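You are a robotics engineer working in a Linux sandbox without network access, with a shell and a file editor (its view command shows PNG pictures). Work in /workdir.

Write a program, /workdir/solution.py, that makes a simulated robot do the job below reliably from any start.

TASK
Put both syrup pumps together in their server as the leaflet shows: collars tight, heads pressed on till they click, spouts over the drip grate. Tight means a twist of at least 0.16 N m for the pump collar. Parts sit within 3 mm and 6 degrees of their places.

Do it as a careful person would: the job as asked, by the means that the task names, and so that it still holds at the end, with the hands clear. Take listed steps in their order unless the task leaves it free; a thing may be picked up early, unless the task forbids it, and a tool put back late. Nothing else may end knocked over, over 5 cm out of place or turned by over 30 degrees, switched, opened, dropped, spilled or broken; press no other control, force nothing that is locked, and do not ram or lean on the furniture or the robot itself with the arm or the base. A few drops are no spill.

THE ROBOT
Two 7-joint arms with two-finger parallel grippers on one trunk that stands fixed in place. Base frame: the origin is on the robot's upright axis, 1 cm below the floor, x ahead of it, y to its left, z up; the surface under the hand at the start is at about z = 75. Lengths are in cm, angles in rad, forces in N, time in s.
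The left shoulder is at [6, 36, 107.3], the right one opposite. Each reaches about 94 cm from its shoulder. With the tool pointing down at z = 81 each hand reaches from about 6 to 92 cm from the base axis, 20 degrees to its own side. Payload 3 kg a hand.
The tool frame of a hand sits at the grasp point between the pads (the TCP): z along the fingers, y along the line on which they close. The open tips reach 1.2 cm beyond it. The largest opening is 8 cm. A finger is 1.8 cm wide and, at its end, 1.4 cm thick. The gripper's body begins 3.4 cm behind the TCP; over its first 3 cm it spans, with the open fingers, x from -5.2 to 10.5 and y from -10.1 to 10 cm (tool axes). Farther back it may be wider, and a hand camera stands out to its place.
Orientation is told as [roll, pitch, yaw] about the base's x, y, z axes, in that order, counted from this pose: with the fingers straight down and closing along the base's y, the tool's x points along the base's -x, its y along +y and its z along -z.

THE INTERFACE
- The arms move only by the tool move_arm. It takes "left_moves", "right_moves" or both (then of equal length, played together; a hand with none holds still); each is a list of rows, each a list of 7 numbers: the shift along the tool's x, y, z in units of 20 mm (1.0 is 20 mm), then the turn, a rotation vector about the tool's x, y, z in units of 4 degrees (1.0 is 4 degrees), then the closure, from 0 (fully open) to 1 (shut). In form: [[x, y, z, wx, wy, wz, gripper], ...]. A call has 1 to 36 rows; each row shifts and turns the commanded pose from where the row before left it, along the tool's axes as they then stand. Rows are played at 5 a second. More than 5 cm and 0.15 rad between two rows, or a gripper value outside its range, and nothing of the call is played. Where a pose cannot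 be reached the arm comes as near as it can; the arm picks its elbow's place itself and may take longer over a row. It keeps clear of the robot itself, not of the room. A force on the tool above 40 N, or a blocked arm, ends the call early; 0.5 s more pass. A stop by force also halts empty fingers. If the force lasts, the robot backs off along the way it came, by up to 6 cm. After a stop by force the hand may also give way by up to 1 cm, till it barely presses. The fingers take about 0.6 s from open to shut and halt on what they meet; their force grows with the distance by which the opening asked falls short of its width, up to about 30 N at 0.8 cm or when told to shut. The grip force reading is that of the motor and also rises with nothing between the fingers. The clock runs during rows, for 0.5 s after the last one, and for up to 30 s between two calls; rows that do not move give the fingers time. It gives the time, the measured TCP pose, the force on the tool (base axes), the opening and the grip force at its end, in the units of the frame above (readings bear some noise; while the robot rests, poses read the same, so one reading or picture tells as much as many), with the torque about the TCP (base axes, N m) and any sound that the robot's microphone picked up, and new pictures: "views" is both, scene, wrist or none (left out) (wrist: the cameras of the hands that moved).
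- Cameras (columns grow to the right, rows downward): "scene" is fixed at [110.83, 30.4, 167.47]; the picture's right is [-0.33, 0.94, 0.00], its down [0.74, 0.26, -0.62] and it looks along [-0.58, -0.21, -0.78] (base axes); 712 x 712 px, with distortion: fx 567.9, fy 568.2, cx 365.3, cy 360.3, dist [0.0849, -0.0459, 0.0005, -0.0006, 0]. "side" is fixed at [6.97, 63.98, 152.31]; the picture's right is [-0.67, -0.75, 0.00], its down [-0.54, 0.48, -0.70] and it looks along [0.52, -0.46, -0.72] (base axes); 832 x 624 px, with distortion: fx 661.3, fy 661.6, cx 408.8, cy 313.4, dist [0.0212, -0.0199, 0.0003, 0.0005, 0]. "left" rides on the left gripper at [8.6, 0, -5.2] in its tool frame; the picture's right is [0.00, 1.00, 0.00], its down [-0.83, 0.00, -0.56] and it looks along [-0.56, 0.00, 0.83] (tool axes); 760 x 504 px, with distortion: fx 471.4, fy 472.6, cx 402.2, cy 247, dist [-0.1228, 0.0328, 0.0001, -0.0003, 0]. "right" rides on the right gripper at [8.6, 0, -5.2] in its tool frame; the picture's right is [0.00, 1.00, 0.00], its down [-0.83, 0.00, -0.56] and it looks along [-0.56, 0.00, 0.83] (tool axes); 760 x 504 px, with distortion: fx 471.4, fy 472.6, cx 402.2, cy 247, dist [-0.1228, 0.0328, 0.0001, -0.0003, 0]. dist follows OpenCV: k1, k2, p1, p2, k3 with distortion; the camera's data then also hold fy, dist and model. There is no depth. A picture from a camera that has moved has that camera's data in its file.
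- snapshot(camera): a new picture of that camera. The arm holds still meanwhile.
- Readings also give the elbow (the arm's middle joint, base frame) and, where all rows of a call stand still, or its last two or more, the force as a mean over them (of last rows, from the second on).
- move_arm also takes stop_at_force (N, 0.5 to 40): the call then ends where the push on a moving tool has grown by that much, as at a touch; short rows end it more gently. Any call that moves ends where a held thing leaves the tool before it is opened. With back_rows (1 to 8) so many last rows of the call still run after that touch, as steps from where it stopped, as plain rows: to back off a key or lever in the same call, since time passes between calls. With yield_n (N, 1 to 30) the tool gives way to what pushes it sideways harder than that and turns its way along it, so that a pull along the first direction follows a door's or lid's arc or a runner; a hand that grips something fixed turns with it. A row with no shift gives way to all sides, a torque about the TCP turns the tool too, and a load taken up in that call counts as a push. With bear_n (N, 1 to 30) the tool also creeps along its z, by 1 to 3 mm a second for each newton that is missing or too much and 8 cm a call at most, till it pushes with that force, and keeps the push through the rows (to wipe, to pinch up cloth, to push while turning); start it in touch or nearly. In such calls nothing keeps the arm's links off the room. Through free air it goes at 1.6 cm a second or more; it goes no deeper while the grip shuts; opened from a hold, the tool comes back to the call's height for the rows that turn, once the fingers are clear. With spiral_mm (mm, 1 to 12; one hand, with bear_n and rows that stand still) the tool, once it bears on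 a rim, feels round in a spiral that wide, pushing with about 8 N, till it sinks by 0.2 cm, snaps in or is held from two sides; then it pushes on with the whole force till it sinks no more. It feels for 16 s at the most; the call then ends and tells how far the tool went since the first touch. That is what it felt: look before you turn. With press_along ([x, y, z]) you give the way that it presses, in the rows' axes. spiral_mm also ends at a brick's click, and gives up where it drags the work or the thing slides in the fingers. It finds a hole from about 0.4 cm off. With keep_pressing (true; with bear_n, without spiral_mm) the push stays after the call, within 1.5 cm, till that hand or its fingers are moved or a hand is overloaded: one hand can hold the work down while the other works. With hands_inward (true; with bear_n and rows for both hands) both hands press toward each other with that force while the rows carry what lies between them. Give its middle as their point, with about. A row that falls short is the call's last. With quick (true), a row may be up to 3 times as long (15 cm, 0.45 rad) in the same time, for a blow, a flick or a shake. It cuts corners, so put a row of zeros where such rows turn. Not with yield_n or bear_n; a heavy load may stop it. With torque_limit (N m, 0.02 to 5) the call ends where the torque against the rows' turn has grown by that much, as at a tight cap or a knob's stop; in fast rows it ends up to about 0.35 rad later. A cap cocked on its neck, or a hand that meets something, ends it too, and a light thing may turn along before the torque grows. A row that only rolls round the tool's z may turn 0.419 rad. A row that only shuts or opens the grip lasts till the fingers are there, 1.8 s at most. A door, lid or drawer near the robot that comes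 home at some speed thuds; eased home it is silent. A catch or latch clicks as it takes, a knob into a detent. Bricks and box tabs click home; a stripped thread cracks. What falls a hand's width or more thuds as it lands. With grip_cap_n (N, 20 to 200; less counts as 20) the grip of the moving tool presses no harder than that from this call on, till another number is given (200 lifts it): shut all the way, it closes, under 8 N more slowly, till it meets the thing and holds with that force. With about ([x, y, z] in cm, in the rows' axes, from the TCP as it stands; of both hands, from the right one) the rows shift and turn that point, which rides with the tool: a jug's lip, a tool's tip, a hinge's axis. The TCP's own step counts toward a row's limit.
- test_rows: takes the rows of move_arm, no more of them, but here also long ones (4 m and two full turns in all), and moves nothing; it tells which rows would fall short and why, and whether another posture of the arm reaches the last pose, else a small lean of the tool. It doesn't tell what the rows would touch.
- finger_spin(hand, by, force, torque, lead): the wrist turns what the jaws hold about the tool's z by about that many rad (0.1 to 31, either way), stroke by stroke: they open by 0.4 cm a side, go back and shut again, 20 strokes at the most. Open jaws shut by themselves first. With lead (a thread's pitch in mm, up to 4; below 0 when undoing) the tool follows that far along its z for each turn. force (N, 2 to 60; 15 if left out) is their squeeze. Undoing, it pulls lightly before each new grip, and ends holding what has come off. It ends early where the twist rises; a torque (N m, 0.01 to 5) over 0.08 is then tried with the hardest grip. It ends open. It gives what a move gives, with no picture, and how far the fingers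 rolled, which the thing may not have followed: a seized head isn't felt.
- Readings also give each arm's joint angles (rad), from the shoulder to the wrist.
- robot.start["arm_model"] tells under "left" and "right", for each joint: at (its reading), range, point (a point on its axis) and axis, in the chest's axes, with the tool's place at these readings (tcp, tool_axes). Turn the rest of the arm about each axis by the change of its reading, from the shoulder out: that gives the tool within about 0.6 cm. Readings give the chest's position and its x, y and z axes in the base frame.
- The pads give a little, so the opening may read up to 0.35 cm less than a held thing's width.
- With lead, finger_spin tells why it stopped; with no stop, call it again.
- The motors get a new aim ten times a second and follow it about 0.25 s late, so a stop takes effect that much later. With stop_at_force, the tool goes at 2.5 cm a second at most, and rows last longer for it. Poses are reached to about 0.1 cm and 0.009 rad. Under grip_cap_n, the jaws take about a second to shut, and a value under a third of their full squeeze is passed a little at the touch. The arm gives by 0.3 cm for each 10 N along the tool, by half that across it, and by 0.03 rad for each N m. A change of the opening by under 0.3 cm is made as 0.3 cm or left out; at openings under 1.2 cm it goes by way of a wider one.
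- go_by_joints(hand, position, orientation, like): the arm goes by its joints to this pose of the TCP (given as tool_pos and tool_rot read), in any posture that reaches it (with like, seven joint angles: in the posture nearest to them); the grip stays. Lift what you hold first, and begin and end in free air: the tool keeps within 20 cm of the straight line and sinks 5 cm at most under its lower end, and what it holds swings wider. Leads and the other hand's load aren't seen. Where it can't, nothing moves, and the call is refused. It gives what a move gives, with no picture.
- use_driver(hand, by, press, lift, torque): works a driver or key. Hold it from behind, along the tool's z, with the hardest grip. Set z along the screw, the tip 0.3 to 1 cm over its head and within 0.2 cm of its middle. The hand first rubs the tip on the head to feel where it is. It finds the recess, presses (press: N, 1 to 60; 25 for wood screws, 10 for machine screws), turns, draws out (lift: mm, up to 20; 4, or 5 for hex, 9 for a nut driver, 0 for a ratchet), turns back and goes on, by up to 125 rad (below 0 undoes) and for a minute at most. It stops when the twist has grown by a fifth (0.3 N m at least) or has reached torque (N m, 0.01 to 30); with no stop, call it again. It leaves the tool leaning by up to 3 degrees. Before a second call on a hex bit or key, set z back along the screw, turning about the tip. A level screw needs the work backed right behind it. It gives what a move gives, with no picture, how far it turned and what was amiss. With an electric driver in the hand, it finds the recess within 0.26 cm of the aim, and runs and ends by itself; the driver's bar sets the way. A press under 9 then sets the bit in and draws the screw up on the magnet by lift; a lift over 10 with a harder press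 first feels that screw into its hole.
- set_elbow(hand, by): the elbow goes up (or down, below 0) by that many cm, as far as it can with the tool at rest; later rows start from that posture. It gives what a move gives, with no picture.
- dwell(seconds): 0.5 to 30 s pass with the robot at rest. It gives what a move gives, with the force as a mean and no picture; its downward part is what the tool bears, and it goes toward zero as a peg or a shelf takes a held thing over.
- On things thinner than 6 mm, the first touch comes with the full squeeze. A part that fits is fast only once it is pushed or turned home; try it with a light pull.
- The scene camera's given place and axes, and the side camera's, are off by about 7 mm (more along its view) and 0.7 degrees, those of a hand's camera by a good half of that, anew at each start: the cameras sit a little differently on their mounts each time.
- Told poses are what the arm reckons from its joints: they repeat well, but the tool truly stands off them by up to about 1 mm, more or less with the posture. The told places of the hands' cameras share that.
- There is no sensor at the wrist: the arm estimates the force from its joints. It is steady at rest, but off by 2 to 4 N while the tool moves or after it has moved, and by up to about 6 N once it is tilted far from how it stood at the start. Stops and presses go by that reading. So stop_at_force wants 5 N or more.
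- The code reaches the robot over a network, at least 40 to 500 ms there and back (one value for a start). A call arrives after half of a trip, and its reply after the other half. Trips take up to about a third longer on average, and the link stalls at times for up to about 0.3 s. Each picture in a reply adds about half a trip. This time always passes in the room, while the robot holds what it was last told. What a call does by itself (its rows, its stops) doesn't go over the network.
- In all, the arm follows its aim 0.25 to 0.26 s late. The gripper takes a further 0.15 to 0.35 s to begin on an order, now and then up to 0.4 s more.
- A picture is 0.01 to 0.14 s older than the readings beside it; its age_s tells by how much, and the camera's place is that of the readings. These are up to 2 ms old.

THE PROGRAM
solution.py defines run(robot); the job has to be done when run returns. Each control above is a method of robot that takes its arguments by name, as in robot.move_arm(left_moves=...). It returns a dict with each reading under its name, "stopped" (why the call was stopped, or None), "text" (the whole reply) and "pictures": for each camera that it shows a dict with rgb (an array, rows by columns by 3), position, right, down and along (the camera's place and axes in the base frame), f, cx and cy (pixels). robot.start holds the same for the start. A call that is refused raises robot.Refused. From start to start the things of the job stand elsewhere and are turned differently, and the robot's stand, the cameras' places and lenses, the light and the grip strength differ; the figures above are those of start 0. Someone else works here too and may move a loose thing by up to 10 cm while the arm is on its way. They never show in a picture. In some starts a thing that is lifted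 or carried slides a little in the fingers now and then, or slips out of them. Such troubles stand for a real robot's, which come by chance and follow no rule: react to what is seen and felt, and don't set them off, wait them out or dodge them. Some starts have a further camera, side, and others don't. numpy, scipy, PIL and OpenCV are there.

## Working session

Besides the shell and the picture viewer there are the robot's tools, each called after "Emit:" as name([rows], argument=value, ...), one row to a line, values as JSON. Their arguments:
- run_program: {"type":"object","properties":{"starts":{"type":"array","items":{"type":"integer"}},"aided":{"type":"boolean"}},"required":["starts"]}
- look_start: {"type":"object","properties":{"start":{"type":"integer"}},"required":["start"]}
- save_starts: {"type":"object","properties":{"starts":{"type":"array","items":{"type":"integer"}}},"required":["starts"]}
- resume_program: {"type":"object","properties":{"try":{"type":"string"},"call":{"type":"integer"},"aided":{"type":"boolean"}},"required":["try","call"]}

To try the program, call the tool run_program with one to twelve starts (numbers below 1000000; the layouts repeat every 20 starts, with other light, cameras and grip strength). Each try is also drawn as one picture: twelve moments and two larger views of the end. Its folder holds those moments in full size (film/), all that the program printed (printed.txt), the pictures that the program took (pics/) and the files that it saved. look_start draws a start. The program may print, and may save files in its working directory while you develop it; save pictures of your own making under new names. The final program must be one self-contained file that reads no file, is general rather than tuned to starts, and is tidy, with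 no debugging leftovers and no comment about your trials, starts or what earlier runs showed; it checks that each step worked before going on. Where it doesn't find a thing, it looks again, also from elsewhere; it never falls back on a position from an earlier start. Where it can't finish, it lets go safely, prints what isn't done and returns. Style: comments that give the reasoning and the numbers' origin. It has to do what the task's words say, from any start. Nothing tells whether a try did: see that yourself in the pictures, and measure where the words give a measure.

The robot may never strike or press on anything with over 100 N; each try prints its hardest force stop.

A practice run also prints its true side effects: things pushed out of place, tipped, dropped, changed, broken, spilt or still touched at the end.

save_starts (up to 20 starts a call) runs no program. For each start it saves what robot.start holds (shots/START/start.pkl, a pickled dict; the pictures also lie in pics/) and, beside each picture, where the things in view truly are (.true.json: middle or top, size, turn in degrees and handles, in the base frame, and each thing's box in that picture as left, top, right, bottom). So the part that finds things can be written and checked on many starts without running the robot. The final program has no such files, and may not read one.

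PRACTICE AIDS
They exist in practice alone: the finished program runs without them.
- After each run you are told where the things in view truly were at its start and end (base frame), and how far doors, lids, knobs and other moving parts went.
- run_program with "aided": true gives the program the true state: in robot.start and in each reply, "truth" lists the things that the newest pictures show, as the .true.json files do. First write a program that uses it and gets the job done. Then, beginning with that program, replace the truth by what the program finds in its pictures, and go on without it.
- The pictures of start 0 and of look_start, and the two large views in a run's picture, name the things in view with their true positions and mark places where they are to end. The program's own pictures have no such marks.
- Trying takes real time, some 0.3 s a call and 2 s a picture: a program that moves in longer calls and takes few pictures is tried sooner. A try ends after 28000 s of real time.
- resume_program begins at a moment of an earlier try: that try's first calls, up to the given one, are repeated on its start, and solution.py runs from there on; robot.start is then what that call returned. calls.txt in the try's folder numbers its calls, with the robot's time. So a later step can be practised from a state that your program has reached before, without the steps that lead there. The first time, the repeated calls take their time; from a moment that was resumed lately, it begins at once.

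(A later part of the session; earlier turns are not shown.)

View /workdir/v/a.png

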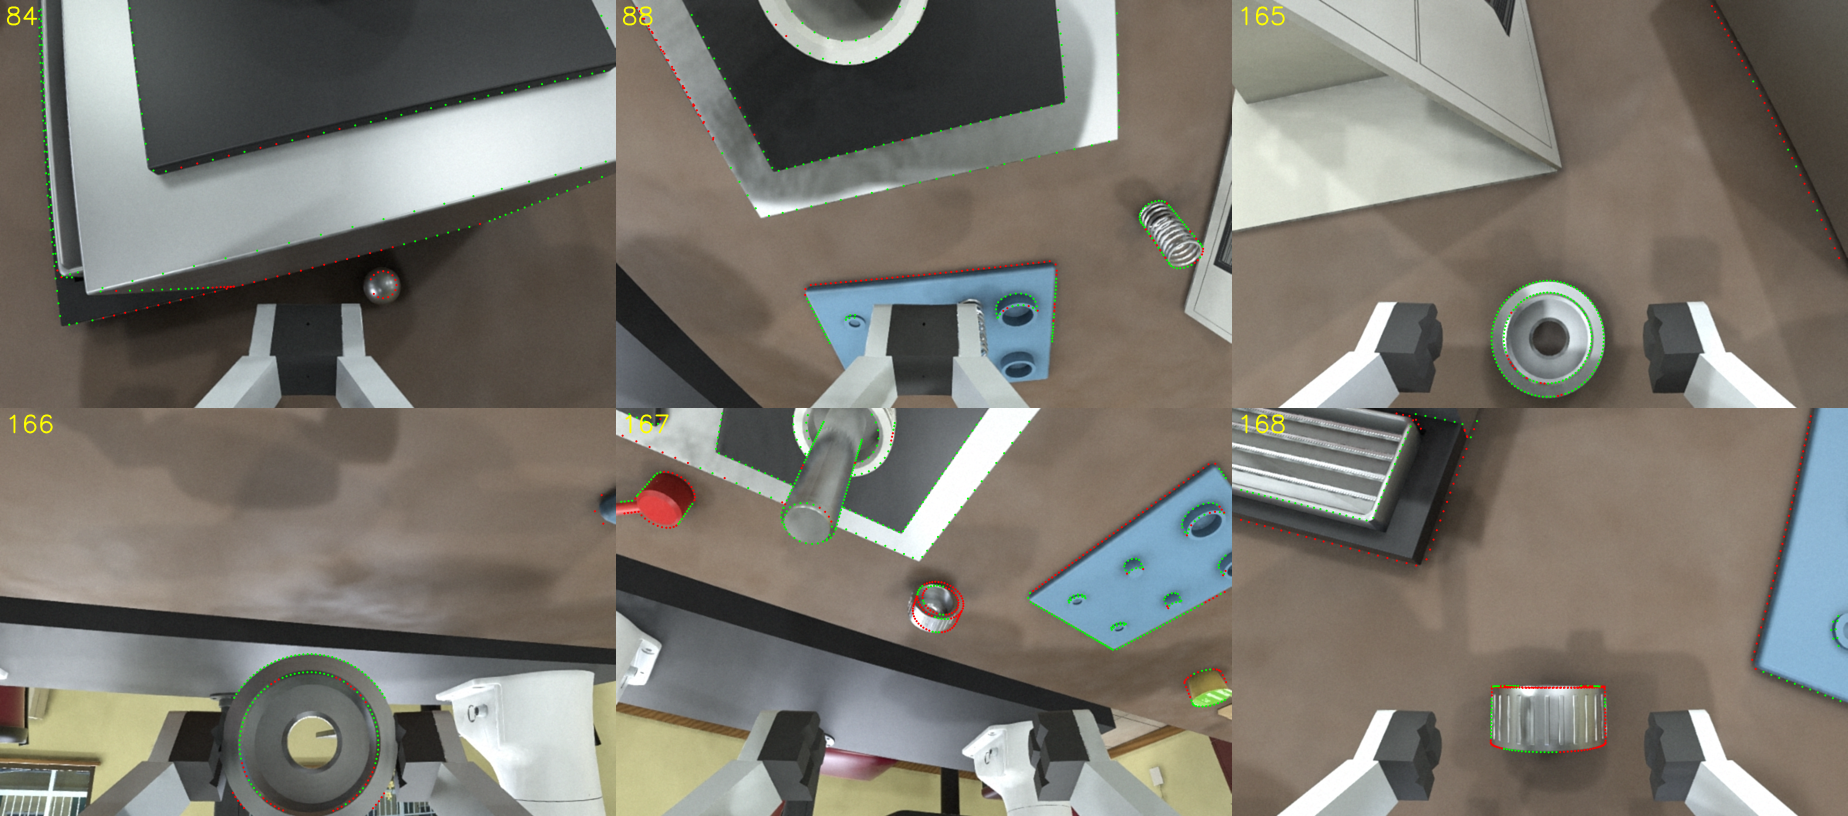

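```bash
cd /workdir && wc -l src/*.py && cat src/a_head.py src/b_models.py
```

```text
   111 src/a_head.py
   280 src/b_models.py
   490 src/c_vision.py
    50 src/d_space.py
   276 src/e_arm.py
   159 src/f_bench.py
   511 src/g_handling.py
   356 src/h_job.py
  2233 total
"""Puts both syrup pumps together in their server, in the order of the leaflet:
grate, barrels, balls, springs, plungers, collars, heads.

Every thing is a small model of boxes, cylinders and balls. The same models are
fitted to the hand cameras' pictures and drawn into a height map, against which
every grip and path is planned. Lengths are in cm, angles in rad, forces in N.
"""
import itertools
from dataclasses import dataclass
from functools import cache, cached_property, partial

import cv2
import numpy as np
from scipy import ndimage
from scipy.spatial.transform import Rotation


class Failed(Exception):
    """A step did not work; the text says what was seen or felt."""


class Stuck(Failed):
    """The arm did not get where it was sent."""


class Lost(Failed):
    """A needed thing was looked for everywhere, so there is no use in trying again."""


# --------------------------------------------------------------------- poses

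X, Y, Z = np.eye(3)
# The tool's axes at zero roll, pitch and yaw.
FINGERS_DOWN = np.diag([-1.0, 1.0, -1.0, 1.0])


def shift(x=0.0, y=0.0, z=0.0):
    pose = np.eye(4)
    pose[:3, 3] = x, y, z
    return pose


def turn(vector):
    pose = np.eye(4)
    pose[:3, :3] = Rotation.from_rotvec(vector).as_matrix()
    return pose


def inverse(pose):
    return np.linalg.inv(pose)


def apply(pose, points):
    """Points moved by one pose, or by each of a stack of poses."""
    return points @ np.swapaxes(pose[..., :3, :3], -1, -2) + pose[..., None, :3, 3]


def rotation_vector(pose):
    return Rotation.from_matrix(pose[..., :3, :3]).as_rotvec()


def angle_between(first, second):
    return norm(rotation_vector(inverse(first) @ second))


def heading(pose):
    return np.arctan2(pose[1, 0], pose[0, 0])


def norm(vectors):
    return np.linalg.norm(vectors, axis=-1)


def unit(vectors):
    return vectors / (norm(vectors)[..., None] + 1e-12)


def wrap(angle, period=2 * np.pi):
    return (angle + period / 2) % period - period / 2


def tool_pose(position, yaw, lean=0.0):
    """A positive lean brings the wrist out along the yaw and the camera up."""
    return shift(*position) @ turn(Z * yaw) @ turn(Y * lean) @ FINGERS_DOWN


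def raised(pose, height):
    return shift(z=height) @ pose


def straight(start, end, step, angle_step=0.13):
    """Evenly spaced poses after start, up to end."""
    move = end[:3, 3] - start[:3, 3]
    spin = rotation_vector(inverse(start) @ end)
    count = int(np.ceil(max(norm(move) / step, norm(spin) / angle_step, 1)))
    return [shift(*move * f) @ start @ turn(spin * f) for f in np.arange(1, count + 1) / count]


def spaced(low, high, step):
    return np.linspace(low, high, int(np.ceil((high - low) / step - 1e-9)) + 1)


def lattice(*axes):
    return np.stack(np.meshgrid(*axes, indexing="ij"), -1)


def circle(count):
    angles = np.arange(count) * 2 * np.pi / count
    return np.c_[np.cos(angles), np.sin(angles), np.zeros(count)]


# -------------------------------------------------------------------- models

(TABLE, WHITE, BLACK, STEEL, MIRROR, HOLE, HOLLOW, SHADE, RED, LABEL, BLUE, PEG, COIL, SHINE, PAPER,
 FOOD, ANYTHING, ROBOT) = range(18)


class Solid:
    """A convex body about the origin of its frame; faces across z have the material `cap`."""

    def __init__(self, frame, half, cap, side=None):
        self.frame, self.half = frame, np.array(half, float)
        self.cap, self.side = cap, cap if side is None else side
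        self.corners = lattice(*[(-h, h) for h in self.half]).reshape(-1, 3)

    def moved(self, pose):
        return type(self)(pose @ self.frame, self.half, self.cap, self.side)

    def slab(self, axis, origin, rays):
        slope = np.where(abs(rays[:, axis]) < 1e-9, 1e-9, rays[:, axis])
        middle, half = -origin[..., axis] / slope, self.half[axis] / abs(slope)
        return middle - half, middle + half

    def round_span(self, origin, rays):
        a, b = (rays ** 2).sum(-1) + 1e-12, (rays * origin).sum(-1)
        square = b * b - a * ((origin ** 2).sum(-1) - self.half[0] ** 2)
        root = np.where(square > 0, np.sqrt(abs(square)), -np.inf)
        return (-b - root) / a, (-b + root) / a

    def hit(self, origin, rays):
        """How far along each ray the body begins (inf for a miss), and its material there."""
        side_in, side_out = self.side_span(origin, rays)
        cap_in, cap_out = self.slab(2, origin, rays)
        enter = np.maximum(side_in, cap_in)
        met = (enter < np.minimum(side_out, cap_out)) & (enter > 0)
        return np.where(met, enter, np.inf), np.where(cap_in > side_in, self.cap, self.side)


class Box(Solid):
    def side_span(self, origin, rays):
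        (x_in, x_out), (y_in, y_out) = self.slab(0, origin, rays), self.slab(1, origin, rays)
        return np.maximum(x_in, y_in), np.minimum(x_out, y_out)

    def edges(self, eye, step):
        """Points on the lines that can show as edges, and their directions."""
        points, directions = [], []
        for axis in range(3):
            count = int(2 * self.half[axis] / step)
            axes = [(-h, h) if h > 0.02 else (h,) for h in self.half]
            axes[axis] = (np.arange(count) - (count - 1) / 2) * step
            points.append(lattice(*axes).reshape(-1, 3))
            directions.append(np.tile(np.eye(3)[axis], (len(points[-1]), 1)))
        return np.vstack(points), np.vstack(directions)

    def skin(self, step):
        points = lattice(*[spaced(-h, h, step) for h in self.half]).reshape(-1, 3)
        return points[(abs(points) > self.half - 1e-6).any(1)]


class Cylinder(Solid):
    def side_span(self, origin, rays):
        return self.round_span(origin[..., :2], rays[:, :2])

    def rim(self, step):
        return circle(max(12, int(2 * np.pi * self.half[0] / step)))

    def edges(self, eye, step):
        radius, _, half = self.half
        rim = self.rim(step)
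        ends = (-half, half) if half > 0.02 else (half,)
        points = [rim * radius + Z * end for end in ends]
        directions = [np.cross(Z, rim) for _ in ends]
        if norm(eye[:2]) > radius:
            count = int(2 * half / step)
            line = np.outer((np.arange(count) - (count - 1) / 2) * step, Z)
            for sign in (-1, 1):
                angle = np.arctan2(eye[1], eye[0]) + sign * np.arccos(radius / norm(eye[:2]))
                points.append(line + radius * np.array([np.cos(angle), np.sin(angle), 0]))
                directions.append(np.tile(Z, (count, 1)))
        return np.vstack(points), np.vstack(directions)

    def skin(self, step):
        radius, _, half = self.half
        rim = self.rim(step) * radius
        return np.vstack([rim + Z * z for z in spaced(-half, half, step)]
                         + [rim[::2] / 2 + Z * z for z in (-half, half)])


class Ball(Solid):
    def side_span(self, origin, rays):
        return self.round_span(origin, rays)

    def edges(self, eye, step):
        across = unit(np.cross(eye, X + 0.1 * Y))
        rim = circle(16) @ [across, np.cross(unit(eye), across), unit(eye)]
        return rim * self.half[0], np.cross(unit(eye), rim)

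    def skin(self, step):
        return unit(Box.skin(self, step)) * self.half[0]


def box(x, y, z, cap, side=None, frame=np.eye(4)):
    spans = np.array([x, y, z], float)
    return Box(frame @ shift(*spans.mean(1)), np.ptp(spans, axis=1) / 2, cap, side)


def cylinder(radius, low, high, cap, side=None, frame=np.eye(4)):
    return Cylinder(frame @ shift(z=(low + high) / 2), (radius, radius, (high - low) / 2),
                    cap, side)


# All sizes are measured on the parts themselves. Each frame has its origin under the part
# as it stands upright. The server's front, and so the spouts, face its -y. Holes are drawn
# as thin dark patches. Steel that faces up mirrors the bright ceiling (STEEL), upright steel
# mirrors the table (MIRROR).
TABLE_DEPTH, WORK_WIDTH = 70, 115
WELLS = ((-5.6, 3.7), (5.6, 3.7))
SERVER_TOP = 11.2
RECESS_Y, RECESS_FLOOR, TRAY_RIM, GRATE_TOP = -5.9, 0.9, 1.6, 2.7
PEG_TOP = 2.0
SHAPES = {
    "server": [box((-11.8, 11.8), (-2.3, 9.7), (0, SERVER_TOP), STEEL, MIRROR),
               box((-11.8, 11.8), (-9.7, -2.3), (0, TRAY_RIM), BLACK),
               box((-11.0, 11.0), (-2.32, -2.3), (2.7, 10.3), LABEL)]
    + [box((x - 3.8, x + 3.8), (y - 3.8, y + 3.8), (SERVER_TOP, SERVER_TOP + 0.01), HOLE)
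       for x, y in WELLS],
    "grate": [box((-10, 10), (-2.8, 2.8), (0, 1.8), STEEL, MIRROR)],
    "barrel": [cylinder(2.7, 0, 0.4, WHITE), cylinder(1.7, 0.4, 11.6, WHITE),
               box((-3.65, 3.65), (-3.65, 3.65), (8.7, 9.45), BLACK),
               box((-4.4, 4.4), (-4.4, 4.4), (9.45, 9.8), BLACK),
               cylinder(1.25, 11.6, 11.61, SHADE)],
    # Of the 1.6 cm ball only the part that mirrors the ceiling stands out. By the law of
    # reflection that looks like a ball of 0.7 times its size, 0.37 radii above its middle.
    "ball": [Ball(shift(z=1.09), (0.56, 0.56, 0.56), SHINE)],
    "spring": [cylinder(1.12, 0, 4.5, COIL)],
    "plunger": [cylinder(0.95, 0, 0.3, WHITE), cylinder(1.2, 0.3, 2.8, WHITE),
                cylinder(0.7, 2.8, 8.65, MIRROR), cylinder(0.6, 8.65, 8.8, STEEL)],
    "collar": [cylinder(2.3, 0, 2.2, STEEL, MIRROR), cylinder(0.75, 2.2, 2.21, HOLE),
               cylinder(1.8, -0.01, 0, HOLLOW)],
    "head": [cylinder(1.7, 0, 2.8, RED),
             cylinder(0.46, 1.5, 9.6, RED, frame=shift(z=1.8) @ turn(X * np.pi / 2)),
             cylinder(0.45, 0, 1.8, RED, frame=shift(y=-9.55))],
    "board": [box((-8, 8), (-10, 10), (0, 0.8), BLUE)]
    + [cylinder(radius, 0.8, top, BLUE, PEG, shift(x, y)) for x in (-4, 4)
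       for y, radius, top in ((6.8, 1.65, PEG_TOP), (-0.2, 0.75, PEG_TOP), (-6.8, 0.9, 1.1))],
    "leaflet": [box((-21, 21), (0, 30.5), (-0.03, 0), PAPER,
                    frame=shift(y=-9.6, z=0.1) @ turn(X * np.pi / 3)),
                box((-21, 21), (-9.5, 9.65), (0, 0.03), PAPER)],
    "waffle": [box((-4.1, 4.1), (-2.75, 2.75), (0, 2.2), FOOD),
               box((0.2, 3.7), (-2.3, 2.3), (2.2, 2.21), PAPER)],
    "cup": [cylinder(2.7, 0, 3.4, FOOD)],
    # From the table's near left corner: whatever shows past the edges of the work place, and a
    # block as high as a leaflet round what stands at the back of the next one.
    "floor": [box(x, y, (-0.01, 0), ANYTHING) for x, y in (
        ((-150, 0), (-250, 0)), ((TABLE_DEPTH, 250), (-250, 0)), ((-150, 250), (0, 150)),
        ((0, TABLE_DEPTH), (-250, -WORK_WIDTH)))],
    "neighbour": [box((40, TABLE_DEPTH), (-WORK_WIDTH - 40, -WORK_WIDTH), (0, 27), ANYTHING)],
}
SURROUNDINGS = ("floor", "neighbour")
# How many there are of each, in the order of the search: large and plain things first.
COUNTS = {"board": 1, "server": 1, "leaflet": 1, "grate": 1, "barrel": 2, "head": 2, "cup": 1,
          "waffle": 1, "collar": 2, "plunger": 2, "spring": 2, "ball": 2}
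SHARP_EDGED = ("board", "server", "grate", "barrel", "collar")
FAINT = ("spring", "ball")  # bright wire and a mirror show little of their outlines
SOFT = ("waffle", "cup")  # known by their colour alone

# The hand in the tool's frame, measured on pictures of one hand taken by the other: body,
# the block on its back, camera, camera strut, wrist.
PALM = 3.45
FINGER_TIP = 1.2
HAND = [box((-2.0, 2.0), (-10.2, 10.2), (-6.0, -PALM), ROBOT),
        box((-2.7, 2.7), (-10.4, 10.4), (-15.0, -6.0), ROBOT),
        box((-5.2, -2.0), (-1.6, 1.6), (-8.2, -4.5), ROBOT),
        box((-1.35, 1.35), (-1.35, 1.35), (-2.6, 0), ROBOT,
            frame=shift(8.65, 0, -5.3) @ turn(Y * -0.596)),
        box((2.7, 8.5), (-0.5, 0.5), (-9.8, -7.2), ROBOT),
        cylinder(4.6, -29.0, -11.0, WHITE)]
# The camera's frame (picture right, picture down, view) in the tool's frame, as told.
CAMERA = shift(8.68, 0, -5.2) @ turn(Y * -0.597) @ turn(Z * np.pi / 2)


def fingers(gap, margin=0.0):
    """The finger's end and its knuckle on either side of this opening."""
    frames = [turn(Z * angle) @ shift(y=gap / 2) for angle in (0, np.pi)]
    return [Box(solid.frame, solid.half + margin, ROBOT) for frame in frames for solid in (
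        box((-0.9, 0.9), (0, 1.45), (-0.8, FINGER_TIP), ROBOT, frame=frame),
        box((-1.05, 1.05), (0.9, 2.7), (-PALM, -0.8), ROBOT, frame=frame))]


@dataclass(eq=False)
class Thing:
    kind: str
    pose: np.ndarray
    solids: list = None
    fitted: tuple = None  # once a part sits in the server: its place there

    def __post_init__(self):
        self.solids = self.solids or SHAPES[self.kind]

    @property
    def position(self):
        return self.pose[:3, 3]

    @property
    def lies(self):
        return abs(self.pose[2, 2]) < 0.7

    @cached_property
    def bounds(self):
        corners = np.vstack([apply(s.frame, s.corners) for s in self.solids])
        return np.array([corners.min(0), corners.max(0)])

    @property
    def middle(self):
        return apply(self.pose, self.bounds).mean(0)

    @property
    def core(self):
        """The middle of its own axis."""
        return apply(self.pose, Z * self.bounds[1, 2] / 2)[0]

    @property
    def foot(self):
        """Points on its underside."""
        points = apply(self.pose, skin(self.solids, 0.45))
        return points[points[:, 2] < points[:, 2].min() + 0.2]

    @cached_property
    def radius(self):
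        return norm(np.ptp(self.bounds, axis=0)) / 2


def skin(solids, step):
    return np.vstack([apply(solid.frame, solid.skin(step)) for solid in solids])


def cast(things, origin, rays):
    """For each unit ray: distance, material and index of the first thing that it meets."""
    depth = np.full(len(rays), np.inf)
    material, owner = np.full(len(rays), TABLE), np.full(len(rays), -1)
    origin = np.broadcast_to(origin, rays.shape)
    for index, thing in enumerate(things):
        offset = thing.middle - origin
        miss = np.einsum("ij,ij->i", offset, offset) - np.einsum("ij,ij->i", offset, rays) ** 2
        close = np.flatnonzero(miss < thing.radius ** 2)
        if len(close) == 0:
            continue
        starts, ways = origin[close], rays[close]
        for solid in thing.solids:
            frame = thing.pose @ solid.frame
            axes = frame[:3, :3]
            distance, face = solid.hit((starts - frame[:3, 3]) @ axes, ways @ axes)
            if solid.cap == STEEL and thing.lies:  # then it is the side that faces up
                face = np.where(face == STEEL, solid.side, STEEL)
            nearer = distance < depth[close]
            won = close[nearer]
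            depth[won], material[won], owner[won] = distance[nearer], face[nearer], index
    return depth, material, owner


def lying(kind, tilt, roll=0.0):
    """The part rolled about y, tipped about x and set down on the ground at the origin."""
    tipped = Thing(kind, turn(X * tilt) @ turn(Y * roll))
    return shift(*-tipped.core[:2], -tipped.foot[:, 2].min()) @ tipped.pose


# The ways a thing can rest, each with the turn about the vertical after which it looks the
# same (0 for a round thing). The tilts follow from the widths of the two ends.
UPRIGHT = np.eye(4)
RESTS = {kind: [(UPRIGHT, 2 * np.pi)] for kind in SHAPES} | {
    "grate": [(UPRIGHT, np.pi)],
    "barrel": [(UPRIGHT, np.pi / 2), (lying("barrel", 1.39), 2 * np.pi)],
    "ball": [(UPRIGHT, 0)],
    "spring": [(UPRIGHT, 0), (lying("spring", np.pi / 2), np.pi)],
    "plunger": [(UPRIGHT, 0), (lying("plunger", 1.655), 2 * np.pi)],
    "collar": [(UPRIGHT, 0), (lying("collar", np.pi / 2), 2 * np.pi), (lying("collar", np.pi), 0)],
    "head": [(rest, 2 * np.pi) for rest in (
        UPRIGHT, lying("head", 0.13, np.pi / 2), lying("head", 0.13, -np.pi / 2),
        lying("head", 0.03, np.pi))],
    "cup": [(UPRIGHT, 0)],
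}
```

```bash
cd /workdir && cat src/g_handling.py
```

```text
# ------------------------------------------------------------------- handling

@dataclass
class Part:
    """How a kind of part is handled. Heights are those of its underside over the table."""
    width: float  # between the pads
    tips: float  # from its underside up to the fingertips
    hover: float  # where it is lined up, about 1 cm over the first thing it will meet
    release: float  # where it is let go
    short: float  # how far short of that it may stop and still be safe to let go
    seat: float  # where it ends


BORE_BOTTOM, NECK_TOP, STEM_TOP = 3.75, 13.35, 18.55
PARTS = {
    "grate": Part(5.6, 0.4, 4.0, 1.45, 0.9, RECESS_FLOOR),
    # It is held by its neck and hangs by its lid on the server's top.
    "barrel": Part(3.4, 10.1, SERVER_TOP + 1.2, 1.75, 0.35, 1.75),
    # Ball and spring are let go with the fingertips 1 cm over the neck and slide down the bore.
    "ball": Part(1.6, 0.2, NECK_TOP + 1.2, NECK_TOP + 0.6, 0.4, 3.0),
    "spring": Part(2.24, 2.7, NECK_TOP + 0.9, NECK_TOP - 1.6, 0.8, 5.2),
    "plunger": Part(1.4, 6.6, NECK_TOP + 0.9, 9.75, 2.8, 9.75),
    # The collar is let go on the stem just before the stem's top would meet the palm.
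    "collar": Part(4.6, 0.4, STEM_TOP + 0.9, 14.0, 2.0, 11.7),
    "head": Part(3.4, 0.6, STEM_TOP + 0.9, 17.1, 0.8, 17.1),
}
# The fingers open this much wider than a part: four times the cameras' error on each side.
SPARE_OPENING = 1.3
# Flat pads fix a part only across themselves. It may sit about as it was taken, have slid along
# them, or have tilted too: the reach and the freedom of the fit for each case, where y is the
# line on which the jaws close, and z the part's axis.
IN_THE_HAND = ((0.3, (0.05, 0.1, 0.05, 0, 0, 0.1)), (1.2, (0.5, 0.1, 0.5, 0, 0, 0.1)),
               (1.2, (0.5, 0.1, 0.5, 0, 0.1, 0.1)))
# These have much the same outline either way up, and for the spring either way will do.
END_FOR_END = {kind: lying(kind, 0, np.pi) for kind in ("spring", "collar", "head")}
# Grips on a lying part that are good only for laying it somewhere else: how far along from the
# middle of its axis, and the turn from closing across it. The hand is 21 cm wide, so near a wall it
# has to take a spring or plunger askew; the closing jaws swivel these into line.
RELAY_GRIPS = {"spring": [*itertools.product((0, 1.2, -1.2), [0]),
                          *itertools.product([0], (0.35, -0.35, 0.7, -0.7, 1.2, -1.2, np.pi / 2))],
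               "plunger": [*itertools.product((0, 1.5), np.arange(-3, 4) * 0.35),
                           *itertools.product([3.1], (0, 0.35, -0.35))],
               "head": [(0, np.pi / 2), (-0.2, 0.63)]}
SWIVEL_PERIODS = {"spring": np.pi / 2, "plunger": np.pi}
# To stand a fallen head up the jaws would have to close in the line of its spout. So it is taken
# across its diagonal, 0.63 rad off that line, and turned about that as far as the table lets the
# hand: by 1.3 rad, into one of these poses. From there it sinks onto its base.
NEARLY_UPRIGHT = {"head": [lying("head", -0.56, roll) for roll in (-0.41, 0.41)]}
LEANS = (0, 0.2, -0.2, 0.4, -0.4, 0.6, -0.6, 0.8, -0.8)
# A grip this far off a part's axis takes it lying down with the camera still clear of the table.
STEEPEST = 1.15
# An upturned collar is first laid on its side. Held like this, about its middle, that quarter turn
# keeps the hand's back 0.6 cm over the table at its start, and the camera at its end.
TIPPING_GRIP = tool_pose((0.5, 0, 1.25), 0, 0.95)
# Where and which way the server is pushed so that it slides straight: in line with its weight,
# at the tray's front or just under the top of the other three walls.
SERVER_FACES = (((0, -9.7, 0.4), Y), ((0, 9.7, 9.7), -Y), ((-11.8, 2, 9.7), X), ((11.8, 2, 9.7), -X))


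@cache
def grips(kind):
    """The tool's poses in the frame of the upright part."""
    spots = {"grate": [(x, yaw) for x in (-8, 0, 8) for yaw in (0, np.pi)],
             # The spout has to pass between the fingers.
             "head": [(0, yaw) for yaw in YAWS if abs(np.sin(yaw)) > 0.8],
             }.get(kind, [(0, yaw) for yaw in YAWS])
    return np.array([tool_pose((x, 0, PARTS[kind].tips + tip_depth(lean)), yaw, lean)
                     for lean in (*LEANS, STEEPEST) for x, yaw in spots])


def tip_depth(lean):
    """How far the lowest corner of a 1.8 cm wide fingertip lies under the tool's point."""
    return FINGER_TIP * np.cos(lean) + 0.9 * abs(np.sin(lean))


def width_of(kind, holds):
    """The width between the pads, for poses of the part in the tool's frame. Of a long part that
    lies askew only the 3 cm count that a leaning finger may cover."""
    width, length = PARTS[kind].width, Thing(kind, UPRIGHT).bounds[1, 2]
    skew = np.arcsin(abs(holds[..., 1, 2]).clip(0, 1))
    return np.minimum(width * np.cos(skew) + length * np.sin(skew),
                      width / np.cos(skew) + 3 * np.tan(skew))


def opening_for(kind, holds):
    return np.minimum(width_of(kind, holds) + SPARE_OPENING, 8.0).round(2)


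def is_level(poses):
    """Whether the jaws close level and the hand comes from above, as it has to near the table."""
    return (abs(poses[..., 2, 1]) < 0.05) & (lean_of(poses) < 1)


def off_ground(poses, ground):
    """The tool's poses, raised where the fingertips would come within 2 mm of the ground."""
    poses = poses.copy()
    poses[..., 2, 3] = np.maximum(poses[..., 2, 3], ground + 0.2 + tip_depth(lean_of(poses)))
    return poses


def pushing(point, way, depth):
    """The tool's poses in which shut fingers, going this way with their tips at the point's height,
    meet a thing there that reaches `depth` up along them."""
    poses, onward, ends = [], unit(way), skin(fingers(0)[::2], 0.2)
    for yaw, lean in itertools.product(YAWS, LEANS):
        pose = tool_pose(Z * tip_depth(lean), yaw, lean)
        tips = apply(pose, ends)
        tips = tips[tips[:, 2] < depth] * (1, 1, 0)
        foremost = tips[tips @ onward > (tips @ onward).max() - 0.05].mean(0)
        poses.append(shift(*point - foremost) @ pose)
    return np.array(poses)


def spun(pose, kind):
    """The pose in all the turns about its own axis in which the part looks the same."""
    period = RESTS[kind][0][1] or YAWS[1]
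    return np.array([pose @ turn(Z * yaw) for yaw in np.arange(0, 2 * np.pi - 1e-6, period)])


class Handling(Bench):
    """Picking parts up, lining them up and putting them down."""

    def loose(self, *kinds):
        return [part for part in self.scene.all(*kinds or PARTS) if not part.fitted]

    def pick_poses(self, part):
        """The tool's poses that take the part as it rests, with level jaws clear of the ground."""
        poses = part.pose @ grips(part.kind)
        if part.kind in END_FOR_END:
            poses = np.vstack([poses, part.pose @ END_FOR_END[part.kind] @ grips(part.kind)])
        if part.kind == "collar" and part.pose[2, 2] < -0.9:
            poses = np.vstack([poses, spun(shift(*part.middle), "collar") @ TIPPING_GRIP])
        if part.lies:
            axis, ways = part.pose[:3, 2], RELAY_GRIPS.get(part.kind, [(0, 0)])
            across, side = np.arctan2(*axis[1::-1]), np.copysign(1, part.pose[2, 0])
            poses = np.vstack([poses, [
                tool_pose(part.core + axis * along, across + side * yaw + back, lean)
                for (along, yaw), back, lean in itertools.product(ways, (0, np.pi), LEANS)]])
        ground = max(self.scene.ground(part.core), part.foot[:, 2].min())
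        poses = off_ground(poses[is_level(poses)], ground)
        itself = HeightMap([part], self.scene.table)
        astride = [itself.is_clear(apply(pose, finger_skin(opening)), 0) for pose, opening
                   in zip(poses, opening_for(part.kind, inverse(poses) @ part.pose))]
        return poses[(itself.lift_needed(apply(poses, hand_skin(0.9)), 0.8) <= 0) & np.array(astride, bool)]

    @staticmethod
    def holds_for(part, picks):
        """The part's pose in the shut jaws for each pick; a spring's free end is to go down."""
        holds = inverse(picks) @ part.pose
        if part.lies and part.kind in SWIVEL_PERIODS:
            skews = np.arctan2(picks[:, 0, 1], -picks[:, 1, 1]) - np.arctan2(*part.pose[1::-1, 2])
            skews = wrap(skews, SWIVEL_PERIODS[part.kind])
            holds = [turn(pick[2, :3] * skew) for pick, skew in zip(picks, skews)] @ holds
        if part.kind == "spring":
            holds[holds[:, 2, 2] > 0] @= END_FOR_END["spring"]
        if part.kind == "collar":  # it is round, so it can be tipped about any line of the jaws
            holds = np.array([hold @ turn(Z * np.arctan2(*hold[1, 1::-1])) for hold in holds])
        return holds

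    def rate_grips(self, arm, kind, poses, holds, space):
        hanging = PARTS[kind].tips + FINGER_TIP
        return self.rate(arm, poses, opening_for(kind, holds), space, hanging) - lean_of(poses)

    def rate_picks(self, arm, part, picks, space):
        scores = self.rate_grips(arm, part.kind, picks, inverse(picks) @ part.pose, space)
        swivelled = picks @ self.holds_for(part, picks)
        swivel = norm(np.cross(swivelled[:, :3, 2], part.pose[:3, 2]))
        hindered = space.lift_needed(apply(swivelled, skin(part.solids, 0.9)), 0) > 0.5
        return np.where(hindered & (swivel > 0.1), -np.inf, scores - 2 * swivel)

    def rate_places(self, arm, kind, holds, targets, space):
        """The rating of the tool's pose for each hold (rows) and target (columns)."""
        poses = (targets[None] @ inverse(holds)[:, None]).reshape(-1, 4, 4)
        # With one finger under it, a part could not be let go.
        scores, level = np.full(len(poses), -np.inf), np.flatnonzero(abs(poses[:, 2, 1]) < 0.2)
        _, first, back = np.unique((poses[level] + 1e-4).round(2).reshape(-1, 16) + 0.0, axis=0,
                                   return_index=True, return_inverse=True)
        if len(first := level[first]):
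            scores[level] = self.rate_grips(arm, kind, poses[first], holds[first // len(targets)],
                                            space)[back]
        # A part is left out of one arm's reach, or upturned, only where nothing else will do.
        remote, upturned = self.overreach(targets[:, :3, 3]).max(0) > 8, targets[:, 2, 2] < -0.9
        scores = scores.reshape(len(holds), len(targets)) - 3 * remote - 9 * upturned
        if kind == "grate":  # its end sticks out past the server, where a loose part may stand
            plate = apply(targets, skin(SHAPES[kind], 0.9) * (1, 1, 0))
            plate[..., 2] = self.scene.table + PEG_TOP + 0.1
            scores[:, space.lift_needed(plate, 0) > 0] = -np.inf
        return scores

    def can_be_taken(self, part):
        picks, space = self.pick_poses(part), self.space(*self.loose())
        return any(np.isfinite(self.rate_picks(arm, part, picks, space)).any()
                   for arm in self.arms if len(picks))

    def plan(self, parts, targets, *ignored):
        """The best part, arm and grip to bring one of the parts to one of the targets, or None."""
        best, plan = -np.inf, None
        for part in parts:
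            kind, space, picks = part.kind, self.space(part, *ignored), self.pick_poses(part)
            for arm in self.arms if len(picks) and len(targets) else ():
                scores = self.rate_picks(arm, part, picks, space)
                able = np.flatnonzero(np.isfinite(scores))
                if len(able) == 0:
                    continue
                holds = self.holds_for(part, picks[able])
                scores = scores[able] + self.rate_places(arm, kind, holds, targets, space).max(1)
                if kind == "head":  # a spout that points to the camera can be measured in the hand
                    scores -= 0.5 * holds[:, 0, 1]
                scores -= 0.1 * (arm in self.parked)
                if scores.max() > best:
                    best, plan = scores.max(), (part, arm, picks[able[scores.argmax()]])
        return plan

    def check_way_up(self, part, views):
        """Only the size of the opening tells a collar's two ends apart, and only from close by."""
        pose, support = part.pose, self.scene.support([part], views)
        part.pose = pose @ END_FOR_END[part.kind]
        if self.scene.support([part], views) > support:
            raise Failed(f"the {part.kind} lies the other way up")
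        part.pose = pose

    def pick(self, part, arm, pose):
        """Looks at the part from the side and from just above the grip, then takes it."""
        opening = float(opening_for(part.kind, inverse(pose) @ part.pose))
        self.face([arm], part, 26 + part.radius, [(raised(pose, 6) @ CAMERA)[:3, 3]])
        arm.set_opening(opening)
        views, planned = [], pose
        for _ in range(2):
            if views:
                self.travel(arm, raised(pose, 6))
            views.append(self.look(arm))
            before = part.pose
            self.scene.refine(part, views)
            if self.scene.support([part], views[-1:]) < SEEN / (2 if part.kind in FAINT else 1):
                self.doubt(part)
            pose = part.pose @ inverse(before) @ pose
        if part.kind == "collar":
            self.check_way_up(part, views)
        if norm((pose - planned)[:3, 3]) > 0.3 and np.isinf(
                self.rate(arm, pose[None], opening, self.space(part))[0]):
            raise Failed(f"seen from close by, the grip on the {part.kind} has too little room")
        arm.move(raised(pose, 4))
        if arm.feel(pose, 0.5) > 0.5:
            raise Failed(f"the hand met something on its way to the {part.kind}")
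        arm.set_opening(0, grip_cap_n=200)
        hold = self.holds_for(part, arm.pose[None])[0]
        if not arm.spans(width_of(part.kind, hold)):
            self.doubt(part)
        self.scene.things.remove(part)
        # The jaws have drawn it to their middle.
        arm.load = Thing(part.kind, shift(y=-hold[1, 3]) @ hold)

    def overreach(self, points):
        """For each arm, how far the points lie beyond what it reaches with ease."""
        return np.maximum([norm((points - arm.chain.shoulder)[:, :2]) - 74 for arm in self.arms], 0)

    def free_spots(self, kind):
        """Poses on the bare table, away from other things: at four spots that both arms reach,
        and at the two roomiest that either does."""
        spots = lattice(np.arange(30.0, 80, 4), np.arange(-40.0, 44, 4), [self.scene.table])
        spots = spots.reshape(-1, 3)
        edges = np.vstack([apply(thing.pose, skin(thing.solids, 2))[:, :2]
                           for thing in self.scene.things if thing.kind != "floor"])
        room = np.minimum(norm(spots[:, None, :2] - edges).min(1), self.scene.inside_border(spots))
        # Round the server the hands need more room than elsewhere.
        room = np.minimum(room, norm(spots - self.scene.server.position) / 2 - 2)
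        rests = np.array([turn(Z * yaw) @ shift(*-Thing(kind, rest).middle[:2]) @ rest
                          for rest in [rest for rest, _ in RESTS[kind]] + NEARLY_UPRIGHT.get(kind, [])
                          for yaw in YAWS])
        space, body, chosen = self.space(), skin(SHAPES[kind], 0.9), {}
        for count, merit in ((4, np.minimum(room, 13) - self.overreach(spots).max(0)),
                             (6, room - self.overreach(spots).min(0))):
            for spot in spots[np.argsort(-merit)]:
                if len(chosen) < count and all(norm(spot - other) > 7 for other in chosen):
                    bodies = apply(rests, body) + spot
                    free = (np.isinf(space.height(bodies, 1.4)).all(1)
                            & (self.scene.inside_border(bodies).min(1) > 2))
                    if free.any():
                        chosen[tuple(spot)] = shift(*spot) @ rests[free]
        if not chosen:
            raise Failed(f"the table has no free spot for the {kind}")
        poses = np.vstack(list(chosen.values()))
        # A lying part may roll a few cm when it is let go.
        laid = poses[(abs(poses[:, 2, 2]) < 0.9) & (self.scene.inside_border(poses[:, :3, 3]) > 11)]
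        rolled = laid @ turn(Z * np.pi * (kind != "head"))
        return np.vstack([poses[abs(poses[:, 2, 2]) > 0.9], laid, rolled])

    def stepping_stones(self, kind, targets):
        """The free spots from which the part can go on to one of the targets, if any are given.
        Standing, it offers every grip; lying, it has to be taken by its top."""
        spots = self.free_spots(kind)
        if targets is None:
            return spots
        space, good = self.space(), spots[:, 2, 2] > 0.7
        picks = off_ground(spots[:, None] @ grips(kind), self.scene.table)
        index, grip = np.nonzero(is_level(picks) & ~good[:, None])
        holds = inverse(grips(kind)[grip])
        for arm in self.arms if len(index) else ():
            scores = (self.rate_grips(arm, kind, picks[index, grip], holds, space)
                      + self.rate_places(arm, kind, holds, targets, space).max(1))
            good[index[np.isfinite(scores)]] = True
        return spots[good]

    def carry(self, arm, targets, height):
        """Brings the held part to this height over the handiest target, and returns that."""
        scores = self.rate_places(arm, arm.load.kind, arm.load.pose[None], targets, self.space())[0]
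        if np.isinf(scores.max()):
            raise Failed(f"the {arm.load.kind} can't be brought to its place in this grip")
        goals = targets @ inverse(arm.load.pose)
        index = np.argmax(scores - 0.05 * angle_between(arm.aim, goals))
        self.travel(arm, raised(goals[index], height))
        return targets[index]

    def measure_load(self, arm, view):
        """Finds how the part sits in the fingers now, since it may have slid."""
        if arm.load.kind in FAINT:
            return  # from so near they show no outline at all, but they have room in the bore
        part, best = view.in_hand.pop(), SEEN
        across, axis, taken = view.tool[:3, 1], part.pose[:3, 2], part.pose
        # Steel that faces up mirrors the hand here, so it may have any colour.
        solids = [type(solid)(solid.frame, solid.half, ANYTHING, solid.side)
                  if solid.cap == STEEL else solid for solid in part.solids]
        for reach, freedom in IN_THE_HAND:
            guess = Thing(part.kind, taken, solids)
            support = self.scene.fit([guess], [view], reach, freedom,
                                     np.c_[np.cross(across, axis), across, axis])
            # One picture tells depth and tilt poorly, so a bolder guess has to fit clearly better.
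            if support > best + 0.08 and norm(guess.position - taken[:3, 3]) < 2:
                best, part.pose = support, guess.pose
        view.in_hand.append(part)
        arm.load.pose = inverse(view.tool) @ part.pose

    def put_down(self, arm, spots=None):
        """Stands the held part on a free spot of the table."""
        kind = arm.load.kind
        spots = self.free_spots(kind) if spots is None else spots
        target = self.carry(arm, spots, 5)
        self.measure_load(arm, arm.view())
        goal = target @ inverse(arm.load.pose)
        arm.move(raised(goal, 1.5))
        arm.feel(raised(goal, -0.2))
        self.scene.things.append(Thing(kind, target))
        arm.let_go()
        if 0.7 < target[2, 2] < 0.9:  # the spout sinks onto a finger, which has to slip out sideways
            self.doubted.add(self.scene.things[-1])
            arm.feel(shift(*-2.5 * unit(goal[:2, 2])) @ arm.aim)

    def move_aside(self, part, arm, pose, spots):
        self.pick(part, arm, pose)
        self.put_down(arm, spots)

    def best_path(self, paths, *ignored):
        """The arm and the path of poses that leave its shut hand the most room, or None."""
        space = self.space(*ignored)
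        scores = np.array([
            (self.rate(arm, paths.reshape(-1, 4, 4), 0, space).reshape(paths.shape[:2])
             - lean_of(paths) - 0.1 * angle_between(arm.aim, paths[:, 0])[:, None]).min(1)
            - 0.5 * (arm in self.parked) for arm in self.arms])
        arm, index = np.unravel_index(scores.argmax(), scores.shape)
        return (self.arms[arm], paths[index]) if np.isfinite(scores.max()) else None

    def nudges(self, parts):
        """Thing, point and way of each push that may get one of the parts out of a corner. Pushed
        along its axis a lying part does not roll, so those come first, and the server last."""
        for yaws, length, part in itertools.product(((0, 4), (2, 6), (1, 3, 5, 7)), (4, 8, 13, 20), parts):
            for yaw in np.arctan2(*part.pose[1::-1, 2]) + np.pi / 4 * np.array(yaws):
                onward = turn(Z * yaw)[:3, 0]
                point = part.core + onward * (cast([part], part.core - 20 * onward, onward[None])[0] - 20)
                yield part, np.r_[point[:2], part.foot[:, 2].max() + 0.2], length * onward
        server = self.scene.server
        for length, (point, onward) in itertools.product((4, 2), SERVER_FACES):
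            way = server.pose[:3, :3] @ onward * length
            if norm(self.slid + way) < 4.5:  # the task lets a thing end 5 cm out of place
                yield server, apply(server.pose, point)[0], way

    def plan_push(self, parts, *ignored):
        """The first of the pushes that has room and helps with the parts: the thing, the arm and
        its path up to 1 cm from the thing. Else None."""
        for thing, point, way in self.nudges(parts):
            group = self.scene.with_contents(thing)
            steps = np.array([shift(*way * share) for share in spaced(0, 1, 2 / norm(way))])
            # A thing may be pushed off the drying board, but not onto it.
            if self.space(*group, *ignored).lift_needed(apply(steps[1:], thing.foot), 0.4).max() > 0.7:
                continue
            self.scene.displace(thing, way)
            helps = any(self.can_be_taken(part) for part in parts)
            self.scene.displace(thing, -way)
            starts = pushing(point - unit(way), way, 1.5)
            hands = apply(starts, np.vstack([hand_skin(1.8), finger_skin(0)]))
            starts = starts[HeightMap(group, self.scene.table).lift_needed(hands, 0.4) <= 0]
            if helps and len(starts):
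                if plan := self.best_path(steps @ starts[:, None], *group, *ignored):
                    return thing, *plan
        return None

    def push(self, thing, arm, path):
        self.travel(arm, raised(path[0], 5))
        arm.set_opening(0)
        self.look(arm)
        if arm.feel(path[0], 0.5) > 0.5:
            raise Failed(f"the hand met something on its way to the {thing.kind}")
        way = (path[-1] - path[0])[:3, 3]
        # The full server takes up to 25 N to slide.
        way = way - unit(way) * arm.feel(shift(*unit(way)) @ path[-1],
                                         force=33 if thing.kind == "server" else TOUCH)
        self.slid += way * (thing.kind == "server")
        self.scene.displace(thing, way)
        self.doubted.add(thing)
        arm.move(shift(*way) @ path[0])

    def fetch(self, kind, targets):
        """Returns an arm that holds a part of this kind in a grip that suits the targets."""
        for arm in self.arms:
            if arm.load and arm.load.kind == kind:
                return arm
            if arm.load:
                self.put_down(arm)
        wanted = self.loose(kind)
        if plan := self.with_room(partial(self.plan, wanted, targets), wanted):
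            self.pick(*plan)
            return plan[1]
        # No grip serves both ends of the way, so the part has to change hands or grips.
        for onward in (targets, None):
            planner = partial(self.plan, wanted, self.stepping_stones(kind, onward))
            if plan := self.with_room(planner, wanted):
                self.move_aside(*plan, self.stepping_stones(kind, onward))
                raise Failed(f"the {kind} was put down to be taken anew")
        if plan := self.with_room(partial(self.plan_push, wanted), wanted):
            self.push(*plan)
            raise Failed(f"the {plan[0].kind} was pushed, so that the {kind} can be taken")
        raise Failed(f"no hand can get at the {kind}")

    def out_of_the_way(self, part, planner):
        """The free spots at which the part would leave the planner the room that it needs."""
        spots, pose, good = self.free_spots(part.kind), part.pose, []
        middles = apply(spots, part.bounds).mean(1)[:, :2].round() + 0.0
        _, first, back = np.unique(middles, axis=0, return_index=True, return_inverse=True)
        for spot in spots[first]:
            part.pose = spot
            good.append(bool(planner()))
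        part.pose = pose
        return spots[np.array(good)[back]]

    def with_room(self, planner, needed=()):
        """What the planner finds once the loose parts in its way are moved aside, or None if
        that wouldn't help. The planner is called with the things that it may ignore."""
        loose = [part for part in self.loose() if part not in needed]
        if plan := planner():
            return plan
        if not planner(*loose):
            return None
        for part in sorted(loose, key=lambda part: not part.lies):
            others = [other for other in loose if other is not part]
            if planner(*others):
                loose = others
        while loose:
            part = loose.pop(0)
            spots = self.out_of_the_way(part, partial(planner, *loose))
            if not (plan := self.plan([part], spots)):  # then it is freed for the next attempt
                self.with_room(partial(self.plan, [part], spots), [*needed, part])
                break
            self.move_aside(*plan, spots)
        return planner()

    def searches(self, thing):
        """Views, and where in them to search, for a thing that is not near its old place: on the
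        whole table, round and on the server, and on the table again from other sides."""
        yield self.survey(),
        if thing.kind in PARTS:
            views = self.look_around(self.arms, self.scene.server, 38, 4)
            for level in (0, GRATE_TOP, SERVER_TOP + 0.2):  # the last also serves for the lids
                yield views, self.scene.server.position[:2], (18, 18), level
        for offset in (4, -4) if thing.kind in ("server", *PARTS) else ():
            yield self.survey(offset),

    def seek(self, thing):
        """Finds a doubted thing again."""
        busy = [arm for arm in self.arms if arm.load]
        views = self.look_around(busy or self.arms, thing, 32 + thing.radius, 3)
        # It may have been moved by 10 cm, and a dropped part may roll a little farther.
        before = thing.position
        if self.scene.find_again(thing, views, before[:2], (16, 16)):
            if norm(thing.position - before) < 0.4:
                self.cleared.add(thing)
            return
        for arm in busy:
            self.put_down(arm)
        if not any(self.scene.find_again(thing, *search) for search in self.searches(thing)):
            if thing.kind in ("server", *PARTS):
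                raise Lost(f"the {thing.kind} is nowhere to be seen")
            self.scene.things.remove(thing)

    def recover(self):
        """After a failure: finds what was lost or moved. Where nothing was, the grip may be at
        fault, so a held part is put down to be taken anew."""
        for arm in self.arms:
            if arm.has_lost_load:
                lost = Thing(arm.load.kind, shift(*arm.pose[:2, 3], self.scene.table))
                self.scene.things.append(lost)
                self.doubted.add(lost)
                arm.load = None
            if arm.load and not self.doubted:
                self.put_down(arm)
            if not arm.load and arm.opening == 0:
                arm.let_go()
        # Large things first, since small ones may stand on them or behind them.
        for thing in sorted(self.doubted, key=lambda thing: -thing.radius):
            self.seek(thing)
            self.doubted.remove(thing)
```

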